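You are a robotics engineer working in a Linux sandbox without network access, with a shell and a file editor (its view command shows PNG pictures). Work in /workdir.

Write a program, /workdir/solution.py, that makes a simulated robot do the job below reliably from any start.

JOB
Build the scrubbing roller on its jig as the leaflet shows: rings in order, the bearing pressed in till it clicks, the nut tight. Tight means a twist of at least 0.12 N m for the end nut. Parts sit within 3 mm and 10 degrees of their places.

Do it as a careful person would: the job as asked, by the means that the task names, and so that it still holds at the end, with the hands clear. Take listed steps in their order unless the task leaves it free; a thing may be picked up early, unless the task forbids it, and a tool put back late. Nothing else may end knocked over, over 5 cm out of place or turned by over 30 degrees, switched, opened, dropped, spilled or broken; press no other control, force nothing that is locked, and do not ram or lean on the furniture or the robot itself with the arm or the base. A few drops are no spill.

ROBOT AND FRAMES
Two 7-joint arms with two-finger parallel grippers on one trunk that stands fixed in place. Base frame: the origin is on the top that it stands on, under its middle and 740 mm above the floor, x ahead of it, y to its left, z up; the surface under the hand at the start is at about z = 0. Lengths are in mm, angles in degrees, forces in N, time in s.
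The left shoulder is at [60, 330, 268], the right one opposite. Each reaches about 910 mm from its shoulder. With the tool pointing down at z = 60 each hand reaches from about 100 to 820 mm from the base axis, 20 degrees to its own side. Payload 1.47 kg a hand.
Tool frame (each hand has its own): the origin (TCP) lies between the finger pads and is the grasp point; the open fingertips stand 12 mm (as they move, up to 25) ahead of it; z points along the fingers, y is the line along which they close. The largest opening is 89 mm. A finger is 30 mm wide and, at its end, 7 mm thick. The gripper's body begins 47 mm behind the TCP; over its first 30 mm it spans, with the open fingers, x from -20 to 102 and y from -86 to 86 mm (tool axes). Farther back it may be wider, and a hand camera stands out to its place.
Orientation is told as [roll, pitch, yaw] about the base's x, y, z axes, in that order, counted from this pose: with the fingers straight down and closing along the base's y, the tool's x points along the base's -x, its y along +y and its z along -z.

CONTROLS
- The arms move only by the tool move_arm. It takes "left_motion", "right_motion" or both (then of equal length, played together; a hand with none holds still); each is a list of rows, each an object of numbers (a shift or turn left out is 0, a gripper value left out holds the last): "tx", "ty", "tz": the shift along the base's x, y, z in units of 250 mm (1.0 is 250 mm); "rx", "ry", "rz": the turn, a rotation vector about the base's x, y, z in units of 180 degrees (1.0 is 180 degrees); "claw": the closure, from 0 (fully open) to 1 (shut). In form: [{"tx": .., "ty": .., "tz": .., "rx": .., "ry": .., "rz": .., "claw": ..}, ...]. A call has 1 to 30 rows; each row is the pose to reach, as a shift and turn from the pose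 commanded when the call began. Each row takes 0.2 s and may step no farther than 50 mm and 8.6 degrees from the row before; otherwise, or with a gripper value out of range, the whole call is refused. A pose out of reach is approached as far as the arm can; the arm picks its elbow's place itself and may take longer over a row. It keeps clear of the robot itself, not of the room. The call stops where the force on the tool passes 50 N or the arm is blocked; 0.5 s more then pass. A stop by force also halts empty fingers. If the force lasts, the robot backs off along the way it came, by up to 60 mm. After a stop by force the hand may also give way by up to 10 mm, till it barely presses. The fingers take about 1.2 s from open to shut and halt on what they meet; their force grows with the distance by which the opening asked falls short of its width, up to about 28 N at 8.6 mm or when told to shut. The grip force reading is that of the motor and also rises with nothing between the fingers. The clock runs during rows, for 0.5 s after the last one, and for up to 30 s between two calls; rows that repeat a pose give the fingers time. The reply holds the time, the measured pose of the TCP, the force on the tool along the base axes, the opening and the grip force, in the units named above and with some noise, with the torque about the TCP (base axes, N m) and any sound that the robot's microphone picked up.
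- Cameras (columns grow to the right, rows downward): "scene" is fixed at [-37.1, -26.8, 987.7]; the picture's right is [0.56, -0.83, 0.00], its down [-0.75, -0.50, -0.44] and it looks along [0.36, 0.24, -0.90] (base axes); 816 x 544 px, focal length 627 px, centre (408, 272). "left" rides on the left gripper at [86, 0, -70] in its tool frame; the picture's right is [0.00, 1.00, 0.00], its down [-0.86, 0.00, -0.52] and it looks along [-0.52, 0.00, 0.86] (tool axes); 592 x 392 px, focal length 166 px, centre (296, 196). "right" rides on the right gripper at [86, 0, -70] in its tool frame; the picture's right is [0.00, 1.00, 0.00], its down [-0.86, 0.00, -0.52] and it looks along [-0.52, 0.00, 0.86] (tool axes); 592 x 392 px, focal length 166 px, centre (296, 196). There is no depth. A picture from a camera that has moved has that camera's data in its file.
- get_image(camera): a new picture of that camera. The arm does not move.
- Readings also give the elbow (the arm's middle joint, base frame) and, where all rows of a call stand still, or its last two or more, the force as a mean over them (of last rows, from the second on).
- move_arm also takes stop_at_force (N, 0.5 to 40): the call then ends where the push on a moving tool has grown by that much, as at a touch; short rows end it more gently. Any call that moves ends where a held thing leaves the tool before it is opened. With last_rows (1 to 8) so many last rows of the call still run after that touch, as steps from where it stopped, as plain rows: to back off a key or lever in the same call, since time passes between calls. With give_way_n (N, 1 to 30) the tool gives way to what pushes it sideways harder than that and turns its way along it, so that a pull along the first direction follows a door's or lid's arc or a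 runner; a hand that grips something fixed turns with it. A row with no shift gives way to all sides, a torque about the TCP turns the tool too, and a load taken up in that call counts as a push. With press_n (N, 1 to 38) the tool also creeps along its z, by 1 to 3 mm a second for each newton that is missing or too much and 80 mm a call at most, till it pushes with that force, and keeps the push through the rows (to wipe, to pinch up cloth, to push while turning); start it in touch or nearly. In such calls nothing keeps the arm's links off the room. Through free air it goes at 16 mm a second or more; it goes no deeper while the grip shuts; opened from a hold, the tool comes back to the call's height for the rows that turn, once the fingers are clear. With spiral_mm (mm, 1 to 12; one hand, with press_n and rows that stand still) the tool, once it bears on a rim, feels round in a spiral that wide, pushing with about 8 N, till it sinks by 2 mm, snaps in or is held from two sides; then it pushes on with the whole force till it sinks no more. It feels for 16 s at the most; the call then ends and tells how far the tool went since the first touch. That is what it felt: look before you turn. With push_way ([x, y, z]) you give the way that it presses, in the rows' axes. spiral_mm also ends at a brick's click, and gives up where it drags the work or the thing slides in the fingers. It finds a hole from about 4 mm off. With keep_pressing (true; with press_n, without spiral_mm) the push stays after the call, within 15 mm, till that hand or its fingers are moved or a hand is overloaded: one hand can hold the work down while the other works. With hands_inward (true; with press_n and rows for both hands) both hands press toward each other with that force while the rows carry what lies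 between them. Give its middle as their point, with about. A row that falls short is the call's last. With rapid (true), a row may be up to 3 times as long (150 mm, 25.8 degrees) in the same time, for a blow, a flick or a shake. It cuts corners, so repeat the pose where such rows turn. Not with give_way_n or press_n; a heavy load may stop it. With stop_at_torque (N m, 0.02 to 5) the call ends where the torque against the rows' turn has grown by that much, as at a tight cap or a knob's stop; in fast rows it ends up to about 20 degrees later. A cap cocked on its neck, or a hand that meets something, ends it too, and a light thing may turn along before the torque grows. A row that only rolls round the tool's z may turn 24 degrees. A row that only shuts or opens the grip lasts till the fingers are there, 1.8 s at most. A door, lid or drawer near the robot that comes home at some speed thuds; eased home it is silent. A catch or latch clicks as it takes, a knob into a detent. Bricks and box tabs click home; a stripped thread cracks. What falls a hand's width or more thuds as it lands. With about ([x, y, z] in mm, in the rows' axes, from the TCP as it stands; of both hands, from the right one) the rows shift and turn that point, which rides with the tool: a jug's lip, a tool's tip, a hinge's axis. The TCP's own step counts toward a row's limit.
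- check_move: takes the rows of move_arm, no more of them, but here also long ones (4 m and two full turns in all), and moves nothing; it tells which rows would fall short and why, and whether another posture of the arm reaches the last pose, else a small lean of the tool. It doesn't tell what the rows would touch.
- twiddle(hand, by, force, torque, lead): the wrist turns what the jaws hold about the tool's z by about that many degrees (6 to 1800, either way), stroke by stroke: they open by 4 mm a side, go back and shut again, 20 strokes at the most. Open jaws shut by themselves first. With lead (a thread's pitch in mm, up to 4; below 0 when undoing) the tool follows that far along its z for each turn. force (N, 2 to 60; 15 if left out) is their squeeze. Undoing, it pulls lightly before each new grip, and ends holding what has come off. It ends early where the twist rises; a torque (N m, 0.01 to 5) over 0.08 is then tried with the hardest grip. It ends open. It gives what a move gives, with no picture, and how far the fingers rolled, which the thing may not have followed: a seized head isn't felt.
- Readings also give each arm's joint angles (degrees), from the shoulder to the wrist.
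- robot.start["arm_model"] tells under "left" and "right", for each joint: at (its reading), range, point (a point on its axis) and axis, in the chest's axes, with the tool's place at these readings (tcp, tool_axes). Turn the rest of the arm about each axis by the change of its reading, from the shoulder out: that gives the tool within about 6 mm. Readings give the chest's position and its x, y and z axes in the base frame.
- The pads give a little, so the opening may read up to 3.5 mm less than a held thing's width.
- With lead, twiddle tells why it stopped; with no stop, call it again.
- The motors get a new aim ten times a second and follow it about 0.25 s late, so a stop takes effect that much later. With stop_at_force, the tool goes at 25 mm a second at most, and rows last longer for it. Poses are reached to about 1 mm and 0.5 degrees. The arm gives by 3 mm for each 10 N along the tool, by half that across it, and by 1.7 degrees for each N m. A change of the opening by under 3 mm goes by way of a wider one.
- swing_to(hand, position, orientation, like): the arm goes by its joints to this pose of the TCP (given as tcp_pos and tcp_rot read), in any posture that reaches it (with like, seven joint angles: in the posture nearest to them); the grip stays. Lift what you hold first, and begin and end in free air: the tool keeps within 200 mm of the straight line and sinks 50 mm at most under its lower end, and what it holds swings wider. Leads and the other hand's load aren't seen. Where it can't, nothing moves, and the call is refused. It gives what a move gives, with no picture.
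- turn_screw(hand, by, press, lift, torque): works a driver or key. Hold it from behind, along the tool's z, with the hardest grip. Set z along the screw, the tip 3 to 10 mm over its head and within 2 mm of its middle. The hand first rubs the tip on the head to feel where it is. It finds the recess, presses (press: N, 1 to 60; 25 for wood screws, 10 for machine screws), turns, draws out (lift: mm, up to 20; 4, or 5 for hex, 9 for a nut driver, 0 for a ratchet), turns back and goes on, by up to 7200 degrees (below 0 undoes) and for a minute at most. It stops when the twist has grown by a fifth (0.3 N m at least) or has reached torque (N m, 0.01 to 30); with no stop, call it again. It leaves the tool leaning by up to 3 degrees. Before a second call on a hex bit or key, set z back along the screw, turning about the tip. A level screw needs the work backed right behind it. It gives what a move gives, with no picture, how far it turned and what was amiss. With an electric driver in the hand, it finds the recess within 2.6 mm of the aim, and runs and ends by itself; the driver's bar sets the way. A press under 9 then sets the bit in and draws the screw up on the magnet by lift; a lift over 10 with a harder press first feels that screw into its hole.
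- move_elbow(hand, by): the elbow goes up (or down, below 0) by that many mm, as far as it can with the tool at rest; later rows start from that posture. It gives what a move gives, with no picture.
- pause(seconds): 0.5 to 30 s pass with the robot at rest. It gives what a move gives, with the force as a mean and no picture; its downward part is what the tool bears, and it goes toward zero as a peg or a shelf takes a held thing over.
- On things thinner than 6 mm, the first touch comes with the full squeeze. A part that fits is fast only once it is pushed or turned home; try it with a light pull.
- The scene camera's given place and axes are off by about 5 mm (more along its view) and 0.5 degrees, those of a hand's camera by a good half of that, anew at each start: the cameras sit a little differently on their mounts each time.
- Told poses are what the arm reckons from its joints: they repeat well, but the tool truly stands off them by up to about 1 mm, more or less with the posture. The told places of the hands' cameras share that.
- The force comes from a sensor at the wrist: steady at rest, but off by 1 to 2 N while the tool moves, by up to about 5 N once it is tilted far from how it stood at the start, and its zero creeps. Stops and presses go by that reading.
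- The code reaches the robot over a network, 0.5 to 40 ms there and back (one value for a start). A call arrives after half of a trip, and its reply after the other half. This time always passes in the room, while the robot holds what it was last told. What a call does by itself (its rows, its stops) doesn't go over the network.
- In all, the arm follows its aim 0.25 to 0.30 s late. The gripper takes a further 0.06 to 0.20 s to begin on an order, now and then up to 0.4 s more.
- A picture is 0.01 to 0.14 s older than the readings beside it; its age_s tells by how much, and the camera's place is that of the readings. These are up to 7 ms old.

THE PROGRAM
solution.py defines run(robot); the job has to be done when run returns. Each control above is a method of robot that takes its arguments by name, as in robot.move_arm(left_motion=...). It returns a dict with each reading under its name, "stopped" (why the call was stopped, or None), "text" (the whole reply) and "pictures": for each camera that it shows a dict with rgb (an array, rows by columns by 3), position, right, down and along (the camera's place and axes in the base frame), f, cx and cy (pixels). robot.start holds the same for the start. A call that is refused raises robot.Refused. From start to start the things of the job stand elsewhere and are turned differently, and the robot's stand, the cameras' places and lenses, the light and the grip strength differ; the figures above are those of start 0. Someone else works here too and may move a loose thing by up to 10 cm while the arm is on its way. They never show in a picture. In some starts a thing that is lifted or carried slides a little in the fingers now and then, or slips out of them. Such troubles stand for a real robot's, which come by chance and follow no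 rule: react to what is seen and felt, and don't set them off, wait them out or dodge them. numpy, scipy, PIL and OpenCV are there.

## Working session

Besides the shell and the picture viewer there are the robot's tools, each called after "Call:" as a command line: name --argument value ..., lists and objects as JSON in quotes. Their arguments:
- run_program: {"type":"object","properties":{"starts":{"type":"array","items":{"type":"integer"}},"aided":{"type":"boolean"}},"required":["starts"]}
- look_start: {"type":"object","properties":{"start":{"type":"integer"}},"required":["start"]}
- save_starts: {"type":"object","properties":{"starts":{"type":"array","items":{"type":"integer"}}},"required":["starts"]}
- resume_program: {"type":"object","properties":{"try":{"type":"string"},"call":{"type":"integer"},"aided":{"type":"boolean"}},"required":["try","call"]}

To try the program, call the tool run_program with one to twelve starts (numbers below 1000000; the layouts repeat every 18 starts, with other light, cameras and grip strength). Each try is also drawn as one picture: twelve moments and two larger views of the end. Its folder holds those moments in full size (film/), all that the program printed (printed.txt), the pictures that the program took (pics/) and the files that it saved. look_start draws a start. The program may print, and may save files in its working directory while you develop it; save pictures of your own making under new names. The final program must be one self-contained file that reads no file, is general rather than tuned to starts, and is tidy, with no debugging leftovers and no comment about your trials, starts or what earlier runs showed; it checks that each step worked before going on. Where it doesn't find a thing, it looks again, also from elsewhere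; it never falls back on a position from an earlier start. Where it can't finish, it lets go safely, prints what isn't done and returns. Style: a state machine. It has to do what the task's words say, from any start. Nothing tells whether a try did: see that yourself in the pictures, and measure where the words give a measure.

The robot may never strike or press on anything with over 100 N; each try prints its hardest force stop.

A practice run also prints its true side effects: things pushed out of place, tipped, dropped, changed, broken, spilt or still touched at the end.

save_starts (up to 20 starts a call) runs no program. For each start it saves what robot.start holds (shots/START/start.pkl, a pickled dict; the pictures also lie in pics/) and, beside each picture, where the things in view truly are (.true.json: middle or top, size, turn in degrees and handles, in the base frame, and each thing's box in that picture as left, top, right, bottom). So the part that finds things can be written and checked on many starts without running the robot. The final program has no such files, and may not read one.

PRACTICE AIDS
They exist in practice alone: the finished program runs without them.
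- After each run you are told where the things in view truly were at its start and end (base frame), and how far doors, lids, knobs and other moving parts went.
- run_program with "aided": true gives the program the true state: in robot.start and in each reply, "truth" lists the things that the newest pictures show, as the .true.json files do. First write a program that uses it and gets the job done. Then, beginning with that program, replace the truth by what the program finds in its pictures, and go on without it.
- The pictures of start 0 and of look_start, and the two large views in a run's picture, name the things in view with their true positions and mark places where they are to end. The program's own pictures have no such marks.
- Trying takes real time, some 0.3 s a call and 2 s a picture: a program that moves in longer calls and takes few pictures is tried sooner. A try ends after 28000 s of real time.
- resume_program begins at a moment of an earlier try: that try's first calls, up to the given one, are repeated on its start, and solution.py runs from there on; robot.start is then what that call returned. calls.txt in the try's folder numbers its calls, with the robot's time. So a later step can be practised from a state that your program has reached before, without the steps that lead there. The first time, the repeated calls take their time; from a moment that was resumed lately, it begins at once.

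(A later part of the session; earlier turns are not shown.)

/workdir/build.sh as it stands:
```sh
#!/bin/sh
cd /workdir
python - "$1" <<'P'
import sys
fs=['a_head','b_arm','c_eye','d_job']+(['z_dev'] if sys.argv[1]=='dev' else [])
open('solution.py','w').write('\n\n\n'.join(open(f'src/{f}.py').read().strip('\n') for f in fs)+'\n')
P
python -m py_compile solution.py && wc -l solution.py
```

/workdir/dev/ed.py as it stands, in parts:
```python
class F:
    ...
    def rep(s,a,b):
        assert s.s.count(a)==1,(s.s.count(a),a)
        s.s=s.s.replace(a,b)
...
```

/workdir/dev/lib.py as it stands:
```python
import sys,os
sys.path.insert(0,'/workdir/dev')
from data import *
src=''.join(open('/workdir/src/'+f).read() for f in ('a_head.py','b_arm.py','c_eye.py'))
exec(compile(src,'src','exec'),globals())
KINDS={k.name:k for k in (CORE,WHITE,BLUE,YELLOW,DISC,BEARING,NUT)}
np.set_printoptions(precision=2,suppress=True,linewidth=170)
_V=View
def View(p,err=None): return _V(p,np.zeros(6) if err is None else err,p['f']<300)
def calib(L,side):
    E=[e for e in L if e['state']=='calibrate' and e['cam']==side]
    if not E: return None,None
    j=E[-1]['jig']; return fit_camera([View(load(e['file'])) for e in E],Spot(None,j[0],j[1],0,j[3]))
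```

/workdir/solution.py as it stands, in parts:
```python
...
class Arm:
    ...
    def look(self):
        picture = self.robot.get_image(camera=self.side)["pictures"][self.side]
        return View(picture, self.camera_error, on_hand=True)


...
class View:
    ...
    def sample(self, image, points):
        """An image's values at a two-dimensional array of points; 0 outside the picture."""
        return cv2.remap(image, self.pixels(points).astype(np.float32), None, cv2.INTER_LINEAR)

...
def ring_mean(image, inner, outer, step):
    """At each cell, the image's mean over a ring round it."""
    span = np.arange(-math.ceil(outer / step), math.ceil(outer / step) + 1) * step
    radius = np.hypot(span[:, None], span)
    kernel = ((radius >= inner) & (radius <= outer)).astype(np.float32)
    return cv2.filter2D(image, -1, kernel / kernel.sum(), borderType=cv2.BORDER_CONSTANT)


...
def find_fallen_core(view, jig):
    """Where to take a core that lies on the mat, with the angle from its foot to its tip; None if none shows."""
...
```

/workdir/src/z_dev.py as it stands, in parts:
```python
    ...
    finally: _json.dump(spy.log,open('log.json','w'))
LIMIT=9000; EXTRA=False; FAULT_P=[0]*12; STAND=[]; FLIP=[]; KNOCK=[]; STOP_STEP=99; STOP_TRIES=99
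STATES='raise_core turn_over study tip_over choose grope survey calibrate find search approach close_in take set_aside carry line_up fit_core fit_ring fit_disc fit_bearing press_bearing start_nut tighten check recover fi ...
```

```bash
cd /workdir && cat src/b_arm.py
```

```text
# ---------------------------------------------------------------- moving

class Pose(NamedTuple):
    """A tool pose. Yaw is not wrapped; a lean above 0 lowers the camera's side."""
    x: float
    y: float
    z: float
    yaw: float
    lean: float = 0.0

    @property
    def xy(self):
        return np.array([self.x, self.y])

    @property
    def xyz(self):
        return np.array([self.x, self.y, self.z])

    @property
    def axes(self):
        tilt = Rotation.from_euler("yz", [-self.lean, self.yaw], degrees=True)
        return tilt.as_matrix() @ TOOL_DOWN

    def at(self, **changes):
        return self._replace(**changes)

    def raised(self, by):
        return self._replace(z=self.z + by)


class Arm:
    """One arm with its gripper, moved by absolute poses."""

    def __init__(self, robot, side):
        self.robot, self.side = robot, side
        self.sign = 1 if side == "left" else -1
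        shoulder = np.add(robot.start["arm_model"][side]["point"][0], robot.start["chest position"])
        self.shoulder = shoulder[:2]
        self.reply = robot.start
        self.load = None
        self.sounds = []
        self.camera_error = np.zeros(6)
        self.resync()

    def read(self, name):
        return self.reply[f"{self.side}_{name}"]

    @property
    def gap(self):
        return self.read("finger_gap")

    def measured(self):
        turn = Rotation.from_euler("xyz", self.read("tcp_rot"), degrees=True)
        return np.array(self.read("tcp_pos"), float), turn.as_matrix() @ TOOL_DOWN

    def resync(self):
        """Takes the measured pose for the commanded one, from which rows count."""
        self.aim, self.aim_axes = self.measured()
        self.aim_readings = 1
        x, y, z = self.aim_axes.T
        yaw, lean = np.degrees(np.arctan2([-y[0], -x[2]], [y[1], -z[2]]))
        rough = self.azimuth(self.aim) - 180 + self.sign * self.read("joint angles")[6]
        self.pose = Pose(*self.aim, rough + wrap(yaw - rough), lean)

    def azimuth(self, point):
        return math.degrees(math.atan2(point[1] - self.shoulder[1], point[0] - self.shoulder[0]))

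    def distance(self, point):
        return math.dist(point[:2], self.shoulder)

    def polar(self, distance, azimuth, z):
        """The pose at this place round the shoulder, with the last joint at its middle."""
        return Pose(*(self.shoulder + distance * heading(azimuth)), z, azimuth - 180)

    def route(self, goals, step=45.0, turn=8.0):
        """Poses through the goals, on arcs round the shoulder."""
        path = []
        for a, b in zip((self.pose, *goals), goals):
            first, last = (np.array([self.distance(p), self.azimuth(p), *p[2:]]) for p in (a, b))
            change = last - first
            arc = max(first[0], last[0]) * math.radians(change[1])
            count = math.ceil(max(math.hypot(change[0], arc, change[2]) / step,
                                  math.hypot(*change[3:]) / turn, 1))
            for k in range(1, count + 1):
                distance, azimuth, *rest = first + change * k / count
                path.append(Pose(*(self.shoulder + distance * heading(azimuth)), *rest))
        return path

    def rows(self, path, wound=False):
        """The path as rows. Wound rows count a turn on past 180 degrees, as check_move wants it."""
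        rows, last = [], np.zeros(3)
        for pose in path:
            shift = (pose.xyz - self.aim) / 250
            turn = Rotation.from_matrix(pose.axes @ self.aim_axes.T).as_rotvec() / math.pi
            if wound and math.dist(turn, last) > 1:
                turn *= 1 - 2 / np.linalg.norm(turn)
            rows.append(dict(zip(("tx", "ty", "tz", "rx", "ry", "rz"), map(float, (*shift, *turn)))))
            last = turn
        return rows

    def can(self, *goals):
        routes = (self.route(goals, step, 0.25 * step) for step in (100, 160, 250, 400))
        path = next((path for path in routes if len(path) <= 30), goals)
        reply = self.robot.check_move(**{f"{self.side}_motion": self.rows(path, wound=True)})
        return "fall short" not in reply["text"]

    def call(self, control, **arguments):
        self.reply = control(**arguments)
        self.sounds += [line for line in self.reply["text"].splitlines() if line.startswith("heard")]

    def play(self, path, **options):
        """Runs a path in one call; tells whether its end was reached."""
        self.call(self.robot.move_arm, **{f"{self.side}_motion": self.rows(path)}, **options)
        goal = path[-1]
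        xyz, axes = self.measured()
        error = Rotation.from_matrix(axes @ goal.axes.T)
        reached = (not self.reply["stopped"] and "press_n" not in options
                   and math.dist(xyz, goal.xyz) < 3.0 and error.magnitude() < 0.03)
        if reached:
            # Each arrival scatters a little; the running mean finds the commanded pose.
            self.aim_readings = min(self.aim_readings + 1, 8)
            self.aim = goal.xyz + (xyz - goal.xyz) / self.aim_readings
            self.aim_axes = Rotation.from_rotvec(error.as_rotvec() / self.aim_readings).as_matrix() @ goal.axes
            self.pose = goal
        else:
            self.resync()
        self.check_load()
        return reached

    def follow(self, goal, step, **options):
        path = self.route([goal], step)
        return all(self.play(path[k:k + 28], **options) for k in range(0, len(path), 28))

    def go(self, goal, step=45.0):
        """Moves through free air."""
        if not self.follow(goal, step) and (self.reply["stopped"] or not self.follow(goal, step)):
            raise Setback(f"the {self.side} arm did not get where it was sent")

    def feel(self, goal, step=5.0, force=4.0):
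        """Moves slowly and stops at a touch; tells whether the goal was reached."""
        return self.follow(goal, step, stop_at_force=force)

    def press(self, force, by=0.0, turn=2.0, **options):
        """Presses down with this force while the hand turns by that much, at most 30 steps of turn."""
        self.play(self.route([self.pose.at(yaw=self.pose.yaw + by)], turn=turn), press_n=force, **options)

    def grip(self, gap):
        self.call(self.robot.move_arm, **{f"{self.side}_motion": [{"claw": max(1 - gap / FULL_GAP, 0.0)}]})

    def release(self, gap):
        self.load = None
        self.grip(gap)

    def check_load(self):
        if self.load is None:
            return
        if "left the tool" in (self.reply["stopped"] or "") or self.gap < self.load.width - 5:
            kind, self.load = self.load, None
            raise Setback(f"the {kind.name} slipped out of the hand")

    def rise(self):
        if self.pose.z < TRAVEL_Z - 5:
            self.go(self.pose.at(z=TRAVEL_Z))

    def straighten(self, limit=45):
        """Brings back an elbow that has strayed to the side, as it can after a joint was at its end."""
        if abs(self.read("joint angles")[2]) < limit:
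            return
        self.rise()
        self.call(self.robot.move_elbow, hand=self.side, by=400)
        self.resync()
        self.go(self.polar(330, 0, 330))
        self.call(self.robot.swing_to, hand=self.side, position=self.read("tcp_pos"),
                  orientation=self.read("tcp_rot"), like=list(PLAIN_JOINTS))
        self.resync()

    def park(self):
        rest = self.polar(330, 70 * self.sign, 330)
        if math.dist(self.pose.xyz, rest.xyz) > 10:
            self.rise()
            self.go(rest)

    def look(self):
        picture = self.robot.get_image(camera=self.side)["pictures"][self.side]
        return View(picture, self.camera_error, on_hand=True)


# ---------------------------------------------------------------- keeping clear

def finger_reach(gap):
    """How far the fingertips stand ahead of the TCP."""
    return 25.0 - 13.0 * ((gap - 14.0) / 75.0) ** 2


def open_gap(kind):
    return 44.0 if kind in (CORE, FALLEN_CORE) else kind.width + 22.0


@functools.lru_cache
def hand_points(gap):
    """Points that fill the hand, in the tool frame."""
    half = gap / 2
    boxes = (((-15, 15), (half, half + 8), (-12, finger_reach(gap))),  # finger
             ((-15, 15), (half, half + 22), (-30, -12)),               # knuckle
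             ((-15, 15), (40, 60 + 0.3 * gap), (-77, -30)),            # linkage
             ((-24, 24), (0, 52), (-80, -47)),                         # palm
             ((-40, 40), (0, 52), (-150, -80)),                        # body
             ((-58, -40), (0, 18), (-125, -80)),                       # plug
             ((24, 105), (0, 14), (-100, -56)),                        # camera
             ((-50, 50), (0, 50), (-230, -150)))                       # wrist
    points = np.array([point for box in boxes for point in itertools.product(
        *(np.linspace(low, high, math.ceil((high - low) / 18) + 1) for low, high in box))])
    return np.vstack([points, points * [1, -1, 1]])


def forearm_points(arm, pose):
    """Points along the forearm, from the wrist joint, which stands off the tool's axis toward the elbow."""
    back = -pose.axes[:, 2]
    neck = pose.xyz + WRIST_BACK * back
    elbow = np.append(0.65 * arm.shoulder + 0.35 * neck[:2], 520)
    aside = elbow - neck - ((elbow - neck) @ back) * back
    return np.linspace(neck + WRIST_OFFSET * aside / np.linalg.norm(aside), elbow, 10)


def clearance(points, posts, walls):
    """The least distance of the points from the walls and from upright posts (x, y, radius, top)."""
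    posts = np.array(posts)
    sideways = np.linalg.norm(points[:, None, :2] - posts[:, :2], axis=2) - posts[:, 2]
    from_posts = np.maximum(sideways, points[:, 2:] - posts[:, 3]).min()
    return min(from_posts, walls.distance(points).min())


def grasp_pose(spot, yaw, lean):
    """The pose that takes a part. A leaning hand takes it near the pads' lower corner."""
    kind = spot.kind
    if kind is CORE or not lean:
        return Pose(spot.x, spot.y, spot.z + kind.hold, yaw, lean)
    reach = finger_reach(kind.width)
    axes = Pose(0, 0, 0, yaw, lean).axes
    corner = axes @ [math.copysign(15.0, lean), 0, reach]
    contact = axes @ [math.copysign(7.0, lean), 0, reach - 4]
    return Pose(*(spot.xy - contact[:2]), spot.z + kind.hold - reach - corner[2], yaw, lean)


def overreach(arm, pose):
    """How far the wrist would be outside the ring round its shoulder, or too near the other shoulder."""
    wrist = pose.xyz - WRIST_BACK * pose.axes[:, 2]
    distance = arm.distance(wrist)
    return max(216 - distance, distance - 660, 215 - arm.distance(wrist * [1, -1, 1]), 0)
```

```bash
cd /workdir && sed -n 1,380p src/d_job.py
```

```text
# ---------------------------------------------------------------- the job

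def misses(spacing):
    """Offsets at which to try a fit: the middle, then two circles round it."""
    return [np.zeros(2), *(spacing * heading(angle) for angle in range(0, 360, 60)),
            *(1.8 * spacing * heading(angle) for angle in range(30, 390, 60))]


def leeway(kind):
    """How far from its seat a picture may show a part that sits on it."""
    return 6.0 if kind in RINGS else 3.0


def twists_and_leans(arm, spot):
    """The ways in which an arm may take a part: twists from the middle of its last joint, each with a lean."""
    if spot.kind is FALLEN_CORE:  # the jaws across its shaft, the wrist over its tip
        twist = wrap(spot.angle + 180 - arm.azimuth(spot.xy))
        ways = [(twist, lean) for lean in (-55, -40, -25, -10)] + [(wrap(twist + 180), lean) for lean in (25, 10)]
        return [way for way in ways if abs(way[0]) < 160]
    if spot.kind is CORE:
        return [(twist, 0) for twist in range(-105, 106, 15)]
    return list(itertools.product(range(-150, 151, 15), LEANS))


class Job:
    """The state machine. Each state is a method that returns the next state."""

    def __init__(self, robot):
        self.robot = robot
        self.arms = [Arm(robot, "left"), Arm(robot, "right")]
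        self.overviews = []   # the fixed camera's first picture, then the hands' from over the jig
        self.scene_error = np.zeros(6)
        self.jig = None
        self.pegs = {}        # the jig's place as each arm's own camera and joints have it
        self.walls = None
        self.spots = []       # loose parts
        self.begin(0)

    def begin(self, step):
        self.step = step
        self.tries = self.states = 0
        self.target = self.grasp = self.held = self.axis = None
        self.picked = False
        self.bad_grasps, self.bad_spots, self.put_downs = [], [], []
        for arm in self.arms:
            arm.sounds.clear()

    @property
    def kind(self):
        return STEPS[self.step][0]

    @property
    def seat(self):
        return STEPS[self.step][1]

    @property
    def release_height(self):
        """How far down the shaft a ring is taken; from there it slides to its seat."""
        return max(self.seat + 1, LOWEST_HOLD)

    @property
    def peg(self):
        return self.pegs[self.arm.side]

    def run(self):
        state = self.survey
        while state:
            self.states += 1
            try:
                state = state()
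            except (Setback, self.robot.Refused) as trouble:
                print(f"Setback: {trouble}.")
                self.tries += 1
                state = self.recover
            if state and (self.tries >= MAX_TRIES or self.states >= MAX_STATES):
                state = self.give_up()

    # ---- what is where

    def use(self, arm):
        """Makes this the working arm and gets the other out of its way."""
        for other in self.arms:
            if other is not arm:
                other.park()
        self.arm = arm

    def views(self):
        """Pictures of the work: from the fixed camera, then from the hands at several places."""
        for arm in self.arms:
            arm.park()
        yield View(self.robot.get_image(camera="scene")["pictures"]["scene"], self.scene_error, on_hand=False)
        for arm in sorted(self.arms, key=lambda arm: arm is not self.arm):
            self.use(arm)
            for distance, azimuth in LOOKOUTS:
                arm.go(arm.polar(distance, azimuth * arm.sign, 300))
                yield arm.look()

    def chart(self):
        self.walls = Walls(self.overviews, self.jig)
        self.spots = find_parts(self.overviews[0], self.jig, self.seat)

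    def note(self, view):
        """Enters the loose parts that a picture shows, and strikes out those that are gone."""
        seen = find_parts(view, self.jig, self.seat)
        self.spots = seen + [old for old in self.spots if not shows_bare_mat(view, old)
                             and all(math.dist(old.xy, new.xy) > 30 for new in seen)]
        return seen

    def forget(self, spot):
        self.spots = [other for other in self.spots if math.dist(other.xy, spot.xy) > 25]

    def doubts(self, spot):
        """How often a closer look has failed to confirm a part at this place."""
        return sum(math.dist(bad.xy, spot.xy) < 20 for bad in self.bad_spots)

    def candidates(self):
        """The loose parts of the kind that is next, the most promising first."""
        return sorted((spot for spot in self.spots if spot.kind is self.kind),
                      key=lambda spot: (self.doubts(spot), math.dist(spot.xy, self.jig.xy)))

    def posts(self, but=None):
        """The obstacles as upright cylinders."""
        posts = [(0, 0, 48, 135), (-35, 0, 20, 999)]  # the camera mast
        posts += [(*arm.shoulder, 66, 999) for arm in self.arms]
        posts += [(*(self.jig.xy + 45 * heading(self.jig.angle + corner)), 20, PLATE_TOP)
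                  for corner in range(45, 360, 90)]
        posts += [(*lug, 12, PLATE_TOP) for lug in lugs(self.jig)]
        posts += [(*self.jig.xy, 48, PLATE_TOP), (*self.jig.xy, 9, PEG_TOP)]
        if self.step:
            posts += [(*self.jig.xy, 29, self.seat), (*self.jig.xy, 14, SHAFT_TIP)]
        for spot in self.spots:
            if but is None or math.dist(spot.xy, but.xy) > 25:
                posts.append((*spot.xy, spot.kind.radius, min(spot.kind.height, GEAR_HEIGHT)))
                posts.append((*spot.xy, 9, spot.kind.height))
        return posts

    def room(self, pose, gap, but=None):
        return clearance(pose.xyz + hand_points(gap) @ pose.axes.T, self.posts(but), self.walls)

    def forearm_clear(self, arm, pose):
        """Whether the wrist and forearm, whose touch the robot does not feel, miss the core."""
        posts = [post for post in self.posts() if post[3] <= SHAFT_TIP]
        return clearance(forearm_points(arm, pose), posts, self.walls) > WRIST_RADIUS

    def serves_jig(self, arm):
        return not overreach(arm, Pose(*self.jig.xy, TRAVEL_Z, 0))

    def grasp_cost(self, arm, pose, spot):
        """How poor a grasp is. One that leans or is by the far hand means putting the part down again."""
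        room, beyond = self.room(pose, open_gap(spot.kind), spot), overreach(arm, pose)
        twist = pose.yaw - arm.azimuth(spot.xy) + 180
        failures = sum(side == arm.side and bad.lean == pose.lean and math.dist(bad.xy, pose.xy) < 25
                       and abs(bad.yaw - pose.yaw) < 35 for side, bad in self.bad_grasps)
        detours = bool(pose.lean) + (not self.serves_jig(arm))
        lean = 55 - abs(pose.lean) if spot.kind is FALLEN_CORE else abs(pose.lean)
        return (3 * max(22 - room, 0) + 12 * max(5 - room, 0) + (50 + 3 * beyond) * bool(beyond)
                + 80 * failures + (35 + 100 * len(self.put_downs)) * detours + lean
                + 6 * (arm is not self.arm) + 0.03 * abs(twist) + 0.02 * arm.distance(spot.xy))

    def plan_grasp(self, spot):
        """Picks the arm and the pose that take a part with the most room, upright if that will do."""
        options = [(arm, grasp_pose(spot, arm.azimuth(spot.xy) - 180 + twist, lean))
                   for arm in self.arms for twist, lean in twists_and_leans(arm, spot)]
        options = [option for option in options if overreach(*option) < 50 and self.forearm_clear(*option)]
        for arm, pose in sorted(options, key=lambda option: self.grasp_cost(*option, spot))[:60]:
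            self.use(arm)
            arm.straighten()
            if arm.can(pose.at(z=TRAVEL_Z), pose.raised(60), pose):
                return pose
        self.bad_spots.append(spot)
        raise Setback(f"no hand reaches the {spot.kind.name}")

    def plan_put_down(self):
        """A clear place on the mat from which an upright hand can bring the part to the jig, and the pose there."""
        arm, kind, lean = self.arm, self.kind, self.grasp.lean
        if self.target.kind is FALLEN_CORE:
            lean -= math.copysign(90 + FALLEN_SLOPE, lean)

        def handy(xy):
            return (math.hypot(*xy) > 200 and math.dist(xy, self.jig.xy) > 165 and arm.distance(xy) < 620
                    and all(other.distance(xy) > 240 for other in self.arms)
                    and any(self.serves_jig(other) and other.distance(xy) < 620 for other in self.arms))

        def cost(xy):
            doubtful = [(*spot.xy, kind.radius, GEAR_HEIGHT) for spot in self.bad_spots + self.put_downs]
            room = clearance(np.array([[*xy, 0.0]]), self.posts() + doubtful, self.walls)
            return 10 * max(kind.radius + 55 - room, 0) + math.dist(xy, arm.pose.xy)

        def awkwardness(pose):
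            room = min(self.room(pose, open_gap(kind)), 20)
            return overreach(arm, pose) - room + 0.02 * abs(pose.yaw - arm.pose.yaw)

        places = level_grid((140, self.jig.x + 110), (self.jig.y - 400, self.jig.y + 401), 20, 0).reshape(-1, 3)
        for xy in sorted(filter(handy, places[:, :2]), key=cost)[:20]:
            spot = Spot(kind, *xy)
            poses = [grasp_pose(spot, arm.azimuth(xy) - 180 + twist, lean) for twist in range(-150, 151, 15)]
            poses = [pose for pose in poses if overreach(arm, pose) < 20 and self.forearm_clear(arm, pose)]
            for pose in sorted(poses, key=awkwardness)[:8]:
                if self.room(pose, open_gap(kind)) > 5 and arm.can(pose.at(z=TRAVEL_Z), pose):
                    return spot, pose
        raise Setback(f"there is no room to put the {kind.name} down")

    def plan_quarter_turn(self, spot):
        """A yaw at which the hand has room to tip a part over where it lies; None if there is none."""
        arm = self.arm
        for twist in sorted(range(-150, 151, 15), key=abs):
            take, lay = (grasp_pose(spot, arm.azimuth(spot.xy) - 180 + twist, lean) for lean in QUARTER_TURN)
            if (all(self.room(pose, open_gap(spot.kind), spot) > 10 and self.forearm_clear(arm, pose)
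                    and not overreach(arm, pose) for pose in (take, lay))
                    and arm.can(take.at(z=TRAVEL_Z), take, lay)):
                return take.yaw
        return None

    # ---- states: getting ready

    def survey(self):
        for view in self.views():
            if not view.on_hand:
                self.overviews = [view]
            self.jig = find_jig(view)
            if self.jig:
                self.chart()
                return self.find
        raise Setback("the jig is not to be seen")

    def calibrate(self):
        """Looks at the jig from several sides, which fixes both its place and the camera's."""
        arm, gap = self.arm, 60.0
        arm.grip(gap)
        views = []
        for twists in (range(-30, 31, 15), range(-150, -89, 15), range(90, 151, 15)):
            ahead = arm.azimuth(self.jig.xy) - 180
            pose = max((Pose(*self.jig.xy, 75.0, ahead + twist) for twist in twists),
                       key=lambda pose: min(self.room(pose, gap), 40) - 0.01 * abs(pose.yaw - ahead - twists[2]))
            arm.go(pose.at(z=TRAVEL_Z))
            views.append(arm.look())
            if len(views) == 1 and not self.pegs:
                self.align_overview(find_jig(views[0]))
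            self.note(views[-1])
            self.overviews.append(views[-1])
            self.walls = Walls(self.overviews, self.jig)
            if self.room(pose, gap) > 15:
                if arm.feel(pose, step=10, force=6):
                    views.append(arm.look())
                arm.rise()
        arm.camera_error, self.jig = fit_camera(views, self.jig)
        self.pegs[arm.side] = self.jig
        return self.find

    def align_overview(self, jig):
        """Shifts the fixed camera so that it has the jig where a hand's camera has it."""
        if jig and math.dist(jig.xy, self.jig.xy) < 50:
            self.scene_error[:3] += np.append(jig.xy - self.jig.xy, 0) @ self.overviews[0].told_axes
            self.overviews[0].mend(self.scene_error)
            self.jig = jig
            self.chart()

    def find(self):
        spots = self.candidates()
        if not spots or self.doubts(spots[0]):
            return self.search
        return self.choose

    def search(self):
        """Looks round for the part that is next; failing one that lies flat, for one on its rim."""
        standing = []
        for view in self.views():
            fallen = self.kind is CORE and find_fallen_core(view, self.jig)
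            if fallen and self.doubts(fallen) < 2:
                self.target = fallen
                return self.raise_core
            if any(spot.kind is self.kind and not self.doubts(spot) for spot in self.note(view)):
                return self.choose
            if view.on_hand:
                standing += find_on_rim(view, Spot(self.kind, *view.position[:2]), reach=200)
        standing = [spot for spot in standing if 80 < math.dist(spot.xy, self.jig.xy) < KIT_RADIUS
                    and clearance(np.array([spot[1:4]]), self.posts(), self.walls) > 0]
        self.spots += standing
        self.bad_spots += standing
        if not self.candidates():
            raise Setback(f"no {self.kind.name} is to be seen")
        return self.choose

    def choose(self):
        for arm in sorted(self.arms, key=lambda arm: arm.distance(self.jig.xy)):
            if self.serves_jig(arm) and arm.side not in self.pegs:
                self.use(arm)
                return self.calibrate
        self.target = self.candidates()[0]
        return self.approach

    # ---- states: taking a part

    def approach(self):
        planned = self.target
        self.grasp = self.plan_grasp(planned)
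        arm = self.arm
        arm.grip(open_gap(self.kind))
        arm.go(self.grasp.at(z=TRAVEL_Z))
        self.forget(planned)
        view = arm.look()
        near = [spot for spot in self.note(view) if math.dist(spot.xy, planned.xy) < 40]
        seen = [spot for spot in near if spot.kind is self.kind]
        self.target = min(seen, key=lambda spot: math.dist(spot.xy, planned.xy), default=planned)
        if math.dist(self.target.xy, planned.xy) > 9:
            return self.approach
        if not seen and (near or shows_bare_mat(view, planned)):
            self.bad_spots.append(planned)
            raise Setback(f"the {self.kind.name} is no longer where it was")
        if self.doubts(self.target) and self.kind is not CORE:
            return self.study
        return self.close_in

    def move_in(self, height):
        """Brings the open hand in line with the target, then to this height over the grasp."""
        arm = self.arm
        self.grasp = grasp_pose(self.target, self.grasp.yaw, self.grasp.lean)
        goal = self.grasp.raised(height)
        off = math.dist(goal.xy, arm.pose.xy) > 3 or abs(goal.yaw - arm.pose.yaw) > 3
        if (off and not arm.feel(goal.at(z=arm.pose.z))) or not arm.feel(goal, step=10, force=5):
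            self.bad_grasps.append((arm.side, self.grasp))
            raise Setback(f"the hand met something on its way to the {self.kind.name}")

    def look_closely(self):
        """Measures the target; tells whether the hand is in line with it."""
        spot = measure_part(self.arm.look(), self.target, reach=14)
        if spot is None:
            self.bad_spots.append(self.target)
            raise Setback(f"the {self.kind.name} is not under the hand")
        shift = math.dist(spot.xy, self.target.xy)
        turn = wrap(spot.angle - self.grasp.yaw, 60) if spot.kind is CORE else 0.0  # the jaws take its flats
        self.target, self.grasp = spot, self.grasp.at(yaw=self.grasp.yaw + turn)
        return shift < 3 and abs(turn) < 3

    def close_in(self):
        """Comes down over the part, looking again before the last move and before the jaws shut."""
        self.move_in(70 if self.kind is CORE else 40 + 1.5 * max(self.grasp.lean, 0))
        self.look_closely()
        for _ in range(3):
            self.move_in(0)
            if self.grasp.lean or self.look_closely():
                break
        return self.turn_over if self.target.flipped and not self.grasp.lean else self.take

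    def study(self):
        """Looks from straight above at a part that does not lie flat on the mat."""
        arm = self.arm
        camera_shift = arm.pose.axes[:2] @ CAMERA_PLACE
        above = Pose(*(self.target.xy - camera_shift), *arm.pose[2:])
        if arm.can(above):
            arm.go(above)
        view = arm.look()
        standing = find_on_rim(view, self.target, reach=65)
        if standing:
            self.target = standing[0]
            return self.tip_over
        if shows_bare_mat(view, self.target):
            raise Setback(f"the {self.kind.name} is no longer where it was")
        arm.go(self.grasp.at(z=TRAVEL_Z))
        return self.grope

    def tip_over(self):
        """Lays a part that stands on its rim flat, by a push of the shut fingers high up on its face."""
        arm, spot, kind = self.arm, self.target, self.kind
        z = 1.4 * kind.radius + finger_reach(0)
        pushes = [[Pose(*(spot.xy + side * shift * heading(spot.angle)), z, arm.azimuth(spot.xy) - 180 + twist)
                   for shift in (-kind.height / 2 - 30, kind.radius)]
                  for side in (-1, 1) for twist in range(-90, 91, 45)]
        start, end = max(pushes, key=lambda push: min(self.room(pose, 0.0, spot) for pose in push))
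        arm.grip(0.0)
        arm.go(start.at(z=TRAVEL_Z))
        if arm.feel(start, step=10):
            arm.feel(end)
        arm.rise()
        arm.grip(open_gap(kind))
        self.bad_spots.clear()
        self.note(arm.look())
        return self.find
```

```bash
cd /workdir && sed -n 381,700p src/d_job.py
```

```text
    def raise_core(self):
        """Takes the fallen core by its shaft, to stand it up in a clear place."""
        self.spots = [spot for spot in self.spots if spot.kind is not CORE]
        self.grasp = self.plan_grasp(self.target)
        arm, planned = self.arm, self.target
        arm.grip(open_gap(CORE))
        arm.go(self.grasp.at(z=TRAVEL_Z, lean=0))
        seen = find_fallen_core(arm.look(), self.jig)
        if seen is None:
            self.bad_spots.append(planned)
            raise Setback("the fallen core is not under the hand")
        self.target = seen
        if math.dist(self.target.xy, planned.xy) > 15:
            return self.raise_core
        self.grasp = self.grasp.at(yaw=self.grasp.yaw + wrap(self.target.angle - planned.angle))
        arm.go(self.grasp.at(z=TRAVEL_Z))
        return self.grope

    def grope(self):
        """Takes a part that lies askew by feel, to lay it down properly."""
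        arm = self.arm
        self.move_in(30)
        if not arm.feel(self.grasp):
            arm.feel(arm.pose.raised(2))
        self.shut(slack=6)
        return self.set_aside

    def turn_over(self):
        """Rights a part that lies upside down, by two quarter turns; first moves it if there is no room."""
        arm, kind, spot = self.arm, self.kind, self.target
        yaw = self.plan_quarter_turn(spot)
        if yaw is None:
            self.shut(slack=3.5)
            return self.set_aside
        arm.rise()
        arm.go(grasp_pose(spot, yaw, QUARTER_TURN[0]).at(z=TRAVEL_Z))
        for middle in (kind.height / 2, kind.radius):
            take = grasp_pose(spot._replace(z=max(middle - 12, 0)), yaw, QUARTER_TURN[0])
            lay = grasp_pose(spot, yaw, QUARTER_TURN[1])
            x, y, _ = (*spot.xy, middle) - lay.axes @ take.axes.T @ ((*spot.xy, middle) - take.xyz)
            lay = lay.at(x=x, y=y)
            arm.go(take.raised(45))
            arm.feel(take, step=10)
            self.shut(slack=3.5)
            arm.go(take.raised(40))
            arm.go(lay.raised(40))
            arm.feel(lay.raised(-2), step=2, force=3)
            arm.release(open_gap(kind))
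            arm.go(arm.pose.raised(50))
        self.picked = False
        self.target = Spot(kind, *spot.xy)
        self.put_downs.append(self.target)
        arm.straighten(limit=0)
        return self.approach

    def shut(self, slack):
        arm, kind = self.arm, self.kind
        arm.grip(0.0)
        if abs(arm.gap - kind.width) > slack:
            raise Setback(f"the jaws did not close well on the {kind.name}")
        arm.load, self.picked = kind, True
        self.forget(self.target)

    def take(self):
        self.shut(slack=3.5)
        return self.set_aside if self.grasp.lean or self.arm.side not in self.pegs else self.carry

    def set_aside(self):
        """Puts the held part down in a clear place, to be taken afresh."""
        arm = self.arm
        arm.rise()
        spot, pose = self.plan_put_down()
        arm.go(pose.at(z=TRAVEL_Z))
        arm.feel(pose.raised(25), step=10)
        arm.feel(pose.raised(-20), step=3)
        arm.release(open_gap(self.kind))
        self.picked = False
        arm.rise()
        self.spots.append(spot)
        self.put_downs.append(spot)
        self.target = spot
        return self.approach

    # ---- states: fitting a part

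    def carry(self):
        arm, kind, peg = self.arm, self.kind, self.peg
        yaw = arm.azimuth(peg.xy) - 180
        if kind is NUT:
            yaw += 120  # leaves the wrist room to start the thread
        else:
            corner = 0.0 if kind is CORE else self.target.angle - arm.pose.yaw
            yaw += wrap(peg.angle + 30 - corner - yaw, 60)
        z, step = (CORE.hold + PEG_TOP + 34, 10) if kind is CORE else (TRAVEL_Z, 22)
        arm.go(arm.pose.at(z=z), step)
        arm.go(Pose(*peg.xy, z, yaw), step)
        return self.line_up

    def line_up(self):
        """Looks how the part sits in the hand and where the shaft's tip is."""
        arm, kind = self.arm, self.kind
        xyz, axes = arm.measured()
        view = arm.look()
        spot = measure_part(view, Spot(kind, *xyz[:2], xyz[2] - kind.hold), reach=9)
        if spot is None or math.dist(spot.xy, xyz[:2]) > (3 if kind is NUT else 4.5) + self.tries:
            raise Setback(f"the {kind.name} has shifted in the hand")
        offset = axes[:2, :2].T @ (spot.xy - xyz[:2])
        if kind is CORE:
            offset /= 2  # its gear is far from the camera, so the picture gets half the weight
        self.held = Spot(kind, *offset, angle=spot.angle - arm.read("tcp_rot")[2])
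        self.axis = find_tip(view, self.peg) if kind in (BEARING, NUT) else self.peg.xy
        if kind in RINGS:
            return self.fit_ring
        return {CORE: self.fit_core, DISC: self.fit_disc, BEARING: self.fit_bearing, NUT: self.start_nut}[kind]

    def aim_held(self, foot, yaw, miss=(0.0, 0.0)):
        """The pose that has the held part on the jig's axis with its foot at this height."""
        offset = Pose(0, 0, 0, yaw).axes[:2, :2] @ self.held.xy
        return Pose(*(self.axis + miss - offset), foot + self.kind.hold, yaw)

    @property
    def foot(self):
        return self.arm.pose.z - self.kind.hold

    def lower(self, entry, foot, yaw, spacing, step):
        """Lowers the held part over the shaft's tip, trying places round it if it lands on the rim."""
        arm = self.arm
        for miss in misses(spacing):
            arm.feel(self.aim_held(entry + 6, yaw, miss))
            arm.feel(self.aim_held(foot, yaw, miss), step)
            if self.foot < entry - 7:
                return
            arm.go(arm.pose.raised(8))
        raise Setback(f"the {self.kind.name} does not go over the shaft")

    def turn_till_it_sinks(self):
        """Presses lightly and turns till the hexagons meet."""
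        arm = self.arm
        top = arm.pose.z
        for _ in range(13):
            arm.press(4, by=6, stop_at_torque=0.12)
            if arm.reply["stopped"]:
                arm.press(4, by=-4)
                return
            if arm.pose.z < top - 2.5:
                arm.press(4, by=2, stop_at_torque=0.12)
                return
        raise Setback(f"the {self.kind.name} does not find the hexagon")

    def fit_core(self):
        """Puts the core on the peg. Since it may have slid in the fingers, any doubt is settled by turning it."""
        arm = self.arm
        arm.feel(self.aim_held(self.foot, arm.pose.yaw))
        arm.feel(self.aim_held(self.seat - 20, arm.pose.yaw), step=3)
        if abs(self.foot - self.seat) > 5 or self.tries:
            self.turn_till_it_sinks()
            arm.feel(arm.pose.raised(-20), step=3)
        if self.foot > PEG_TOP - 3:
            raise Setback("the roller core does not go down on the peg")
        arm.release(open_gap(CORE))
        arm.rise()
        return self.check

    def feel_core(self):
        """The height of the foot of the core on the jig, by a touch on its tip; None if it is not there."""
        arm = self.arm
        tip = Pose(*self.peg.xy, SHAFT_TIP + finger_reach(0), arm.pose.yaw)
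        arm.go(tip.at(z=TRAVEL_Z))
        arm.grip(0.0)
        missed = arm.feel(tip.raised(-10), step=2, force=3)
        foot = self.seat + arm.pose.z - tip.z
        arm.rise()
        arm.grip(open_gap(CORE))
        return None if missed else foot

    def fit_ring(self):
        arm, kind = self.arm, self.kind
        yaw = arm.pose.yaw + wrap(self.peg.angle + 30 + LEAD_ANGLE - self.held.angle - arm.pose.yaw, 60)
        self.lower(SHAFT_TIP, self.release_height, yaw, spacing=3.0, step=3)
        for _ in range(2):
            if self.foot > HEX_END - 8:
                self.turn_till_it_sinks()
                arm.feel(arm.pose.at(z=self.release_height + kind.hold))
        arm.release(open_gap(kind))
        return self.check

    def fit_disc(self):
        arm = self.arm
        self.lower(SHAFT_TIP - 4, self.seat - 3, arm.pose.yaw, spacing=2.0, step=2)
        if self.foot > self.seat + 2:
            self.turn_till_it_sinks()
        arm.release(open_gap(DISC))
        return self.check

    def fit_bearing(self):
        arm = self.arm
        self.lower(SHAFT_TIP, self.seat, arm.pose.yaw, spacing=1.4, step=1.5)
        arm.release(open_gap(BEARING))
        return self.press_bearing

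    def press_bearing(self):
        """Presses with the fingertips, one on each side of the shaft, ever harder till the click."""
        arm, gap = self.arm, 15.0
        above = Pose(*self.peg.xy, SHAFT_TIP + finger_reach(gap) + 3, arm.pose.yaw)
        arm.go(above)
        arm.grip(gap)
        arm.feel(above.raised(-20), step=2)
        for force in (10, 14, 19, 25, 32, None):
            if any("snap" in sound or "click" in sound for sound in arm.sounds):
                arm.go(arm.pose.raised(30))
                arm.grip(open_gap(BEARING))
                return self.check
            if force:
                arm.press(force)
        raise Setback("the bearing did not click")

    def start_nut(self):
        arm = self.arm
        arm.feel(self.aim_held(SHAFT_TIP + 5, arm.pose.yaw))
        arm.feel(self.aim_held(SHAFT_TIP - 8, arm.pose.yaw), step=1.5)
        arm.load = None  # from here on it hangs on the thread and must not be lifted
        arm.press(3, by=-230, turn=8, stop_at_torque=0.1)
        return self.tighten

    def tighten(self):
        arm = self.arm
        for _ in range(4):
            arm.call(self.robot.twiddle, hand=arm.side, by=900, force=15, lead=NUT_PITCH, torque=NUT_TORQUE)
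            arm.resync()
            if any("crack" in sound for sound in arm.sounds):
                print("The thread has cracked.")
                return self.give_up
            if "torque asked for" in arm.reply["text"]:
                return self.check
            if "nothing" in arm.reply["text"]:
                break
        raise Setback("the nut did not come tight")

    def check(self):
        """Makes sure that the part sits where it belongs."""
        arm, kind = self.arm, self.kind
        foot = self.feel_core() if kind is CORE else height_on_jig(arm.look(), kind, self.peg, self.seat, 0.2)
        if foot is None or abs(foot - self.seat) > leeway(kind) + self.tries * (kind in RINGS):
            raise Setback(f"the {kind.name} does not sit in its place")
        print(f"The {kind.name} is in place.")
        arm.rise()
        if self.step + 1 == len(STEPS):
            return self.finish
        self.begin(self.step + 1)
        return self.find

    # ---- states: trouble and the end

    def recover(self):
        arm = self.arm
        if arm.load:
            return self.set_aside
        arm.grip(open_gap(self.kind))
        arm.rise()
        if self.jig is None:
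            return self.survey
        if self.picked and arm.side in self.pegs and math.dist(arm.pose.xy, self.jig.xy) < 120:
            return self.inspect
        self.picked = False
        self.note(arm.look())
        return self.find

    def inspect(self):
        """Finds out whether a part that left the hand near the jig is on it, and goes on from there."""
        arm, kind, peg = self.arm, self.kind, self.peg
        yaw = arm.azimuth(peg.xy) - 180 + (0, 60, -60)[self.tries % 3]
        arm.go(Pose(*peg.xy, TRAVEL_Z, yaw))
        view = arm.look()
        self.note(view)
        if kind is CORE:
            foot = self.feel_core()
        else:
            foot = height_on_jig(view, kind, peg, self.seat, 0.4 if kind in RINGS else SURE_MATCH[kind])
        if kind in RINGS and (foot is None or foot < self.release_height + leeway(kind)):
            arm.feel(Pose(*peg.xy, self.release_height + kind.hold, yaw))
            foot = height_on_jig(arm.look(), kind, peg, self.seat, SURE_MATCH[kind])
        if foot is None:
            self.picked = False
            arm.rise()
            return self.find
        if kind is BEARING and foot < self.seat + 10:
            return self.press_bearing
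        if kind is not NUT and (foot < self.seat + leeway(kind) or (kind in RINGS and foot < LOWEST_HOLD)):
            return self.check
        self.target = Spot(kind, *peg.xy, foot)
        self.grasp = grasp_pose(self.target, yaw, 0.0)
        if kind is not NUT:
            return self.grope
        self.move_in(0)
        return self.tighten

    def finish(self):
        for arm in self.arms:
            arm.park()
        print("The roller is built: rings in order, bearing clicked in, nut tight.")

    def give_up(self):
        """Lays down what is held, takes the hands away and tells what is left to do."""
        def let_go():
            if self.arm.load:
                self.set_aside()
            self.arm.grip(open_gap(self.kind))

        for action in (let_go, *(arm.park for arm in self.arms)):
            with contextlib.suppress(Setback, self.robot.Refused):
                action()
        print("Giving up. Not done:", ", ".join(kind.name for kind, _ in STEPS[self.step:]))


def run(robot):
    Job(robot).run()
```

```bash
cd /workdir && cat /tmp/n6.py; cat dev/states.sh; grep -v '^    ' runs/040_start314/dev.txt | head -60; echo ------; grep -v '^    ' runs/040_start315/dev.txt | head -60
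```

```text
import sys,time; sys.path.insert(0,'dev')
from lib import *
from multiprocessing import Pool
code=src[src.index('def find_fallen_core'):src.index('# ---- what is on the jig')].replace('if scores.max() < 0.62:','global S; S=scores.max()\n    if False:')
exec(code)
def one(e):
    T=[t for t in e['truth'] or [] if t['name']=='roller core']
    s=find_fallen_core(View(load(e['file'])),Spot(None,*e['jig'][:2]))
    lying=T and T[0]['tilt']>45
    mid=s.xy-51*heading(s.angle)
    ok=bool(lying and math.dist(mid,T[0]['centre'][:2])<20)
    return e['run'][-3:],e['cam'][0],e['state'],bool(lying),ok,round(float(S),2),round(math.dist(mid,T[0]['centre'][:2])) if lying else 0,e['file']
E=[e for r in sorted(glob.glob('runs/039_*')) for e in entries(r) if e['jig'] and e['load'] is None and (e['cam']=='scene' or e['tcp'][2]>240)]
R=Pool(8).map(one,E)
for run in sorted({r[0] for r in R}): print(run,[(r[1],r[5],r[6]) for r in R if r[0]==run and r[3]][:16])
print('false',sorted([(r[5],r[7][9:]) for r in R if not r[4]])[-6:])
#!/bin/sh
# states.sh from-pattern runs...
p=$1; shift
for r in "$@"; do echo -n "$r: "; sed -n "/$p/,\$p" $r/dev.txt | grep -E "^\[|^Setb|^The|^Giv|Error" | cut -c1-70 | sed 's/\[[0-9]*\] //; s/  */ /g; s/, 0.0//g; s/fit_\([a-z]*\).*/fit_\1/; s/find.*/find/; s/check.*/check/' | tr '\n' ';'; echo; done
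/workdir/runs/040_start314
{}
[0] survey   
[0] find roller core  
[0] choose   
[0] calibrate   
[0] find roller core  
[0] choose   
[0] calibrate   
[0] find roller core  
[0] choose   
[0] approach  [252.5, 92.5, 0.0, 0.0, 0.0] 
[0] close_in   
KNOCK
Setback: KNOCKED.
[0] recover   
[0] find roller core  
[0] search   
[0] raise_core  [429.4, 53.1, 0.0, 322.0, 0.0] 
Setback: the fallen core is not under the hand.
[0] recover   
[0] find roller core  
[0] search   
[0] raise_core  [429.4, 53.1, 0.0, 322.0, 0.0] 
Setback: the fallen core is not under the hand.
[0] recover   
[0] find roller core  
[0] search   
Setback: no roller core is to be seen.
[0] recover   
[0] find roller core  
[0] search   
[0] raise_core  [423.2, 74.9, 0.0, 324.0, 0.0] 
Setback: the fallen core is not under the hand.
[0] recover   
[0] find roller core  
[0] search   
Setback: no roller core is to be seen.
------
/workdir/runs/040_start315
{}
[0] survey   
[0] find roller core  
[0] choose   
[0] calibrate   
[0] find roller core  
[0] choose   
[0] calibrate   
[0] find roller core  
[0] choose   
[0] approach  [435.0, -357.3, 0.0, 0.0, 0.0] 
[0] close_in   
KNOCK
Setback: KNOCKED.
[0] recover   
[0] find roller core  
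[0] search   
[0] choose   
[0] approach  [420.0, -310.2, 0.0, 0.0, 0.0] 
Setback: the roller core is no longer where it was.
[0] recover   
[0] find roller core  
[0] search   
[0] choose   
[0] approach  [420.0, -310.2, 0.0, 0.0, 0.0] 
Setback: the roller core is no longer where it was.
[0] recover   
[0] find roller core  
[0] search   
[0] choose   
[0] approach  [420.0, -310.2, 0.0, 0.0, 0.0] 
[0] close_in   
Setback: the roller core is not under the hand.
[0] recover   
[0] find roller core  
[0] search   
[0] choose   
[0] approach  [420.0, -310.2, 0.0, 0.0, 0.0] 
[0] close_in   
Setback: the roller core is not under the hand.
[0] recover   
[0] find roller core  
[0] search   
[0] choose   
[0] approach  [420.0, -310.2, 0.0, 0.0, 0.0] 
[0] close_in   
Setback: the roller core is not under the hand.
```

```bash
cd /workdir && sed -e "s/if scores.max() < 0.62:/if scores.max() < 0.7:/" -e "s#runs/039_\*#runs/040_*#" /tmp/n6.py > /tmp/n7.py && python /tmp/n7.py 2>&1 | cut -c1-700; cat dev/ed.py
```

```text
301 [('r', 1.0, 2), ('s', 1.0, 10), ('r', 0.99, 1)]
312 [('r', 0.62, 3), ('s', 0.63, 6), ('r', 0.63, 9), ('r', 0.4, 493), ('r', 0.61, 6), ('r', 0.41, 544), ('r', 0.43, 53), ('r', 0.39, 418), ('l', 0.64, 11), ('l', 0.76, 8), ('l', 0.74, 8)]
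314 [('r', 0.71, 3), ('s', 0.79, 4), ('r', 0.68, 4), ('r', 0.68, 3), ('s', 0.79, 4), ('r', 0.69, 3), ('r', 0.69, 3), ('s', 0.79, 4), ('r', 0.75, 11), ('r', 0.42, 468), ('r', 0.64, 3), ('r', 0.7, 24), ('r', 0.64, 28), ('r', 0.39, 56), ('l', 0.65, 5), ('l', 0.75, 3)]
315 [('r', 0.62, 2), ('s', 0.69, 2), ('r', 0.66, 4), ('r', 0.7, 16), ('r', 0.68, 6), ('r', 0.42, 271), ('r', 0.61, 7), ('r', 0.63, 1), ('s', 0.69, 2), ('r', 0.68, 4), ('r', 0.69, 3), ('r', 0.68, 9), ('r', 0.41, 317), ('r', 0.38, 167), ('r', 0.58, 8), ('l', 0.59, 14)]
316 [('r', 0.81, 4), ('s', 0.87, 4), ('l', 0.86, 8)]
317 [('r', 1.0, 5), ('s', 1.0, 18), ('r', 1.0, 5)]
false [(0.62, 'start314/pics/178_right.png'), (0.64, 'start314/pics/113_right.png'), (0.65, 'start314/pics/042_right.png'), (0.7, 'start314/pics/111_right.png'), (0.72, 'start314/pics/176_right.png'), (0.73, 'start314/pics/158_right.png')]
class F:
    def __init__(s,n): s.n='/workdir/src/'+n+'.py'; s.s=open(s.n).read()
    def __enter__(s): return s
    def __exit__(s,t,*a):
        if t is None: open(s.n,'w').write(s.s)
    def rep(s,a,b):
        assert s.s.count(a)==1,(s.s.count(a),a)
        s.s=s.s.replace(a,b)
    def cut(s,a,b,new):
        i=s.s.index(a); j=s.s.index(b,i); s.s=s.s[:i]+new+s.s[j:]
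```

```bash
cd /workdir && python - <<'P'
import sys; sys.path.insert(0,'dev')
from ed import F
with F('c_eye') as f:
    f.rep('def find_fallen_core(view, jig):','def find_fallen_core(view, jig, least_score):')
    f.rep('if scores.max() < 0.7:','if scores.max() < least_score:')
    f.rep('''    likeness = ring_mean(view.sample(dark, grid), 0, 9, step) * ring_mean(view.sample(mat + white, grid), 38, 48, step)
''','''    likeness = ring_mean(view.sample(dark, grid), 0, 9, step)
    likeness *= ring_mean(view.sample(mat + white, grid), 38, 48, step)
''')
with F('d_job') as f:
    f.rep('find_fallen_core(view, self.jig)','find_fallen_core(view, self.jig, 0.72 - 0.04 * self.tries)')
    f.rep('find_fallen_core(arm.look(), self.jig)','find_fallen_core(arm.look(), self.jig, 0.52)')
with F('a_head') as f:
    f.rep('  # the piece of its shaft by which it is raised','  # the piece of its shaft that is gripped')
P
./build.sh dev && sed -i 's/KNOCK=\[\]; STOP_STEP=99; STOP_TRIES=99/KNOCK=[1]; STOP_STEP=1; STOP_TRIES=6/' solution.py && tail -2 solution.py | head -1; awk 'length>118' src/[a-d]_[haej]*.py
```

```text
1571 solution.py
LIMIT=9000; EXTRA=False; FAULT_P=[0]*12; STAND=[]; FLIP=[]; KNOCK=[1]; STOP_STEP=1; STOP_TRIES=6
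```

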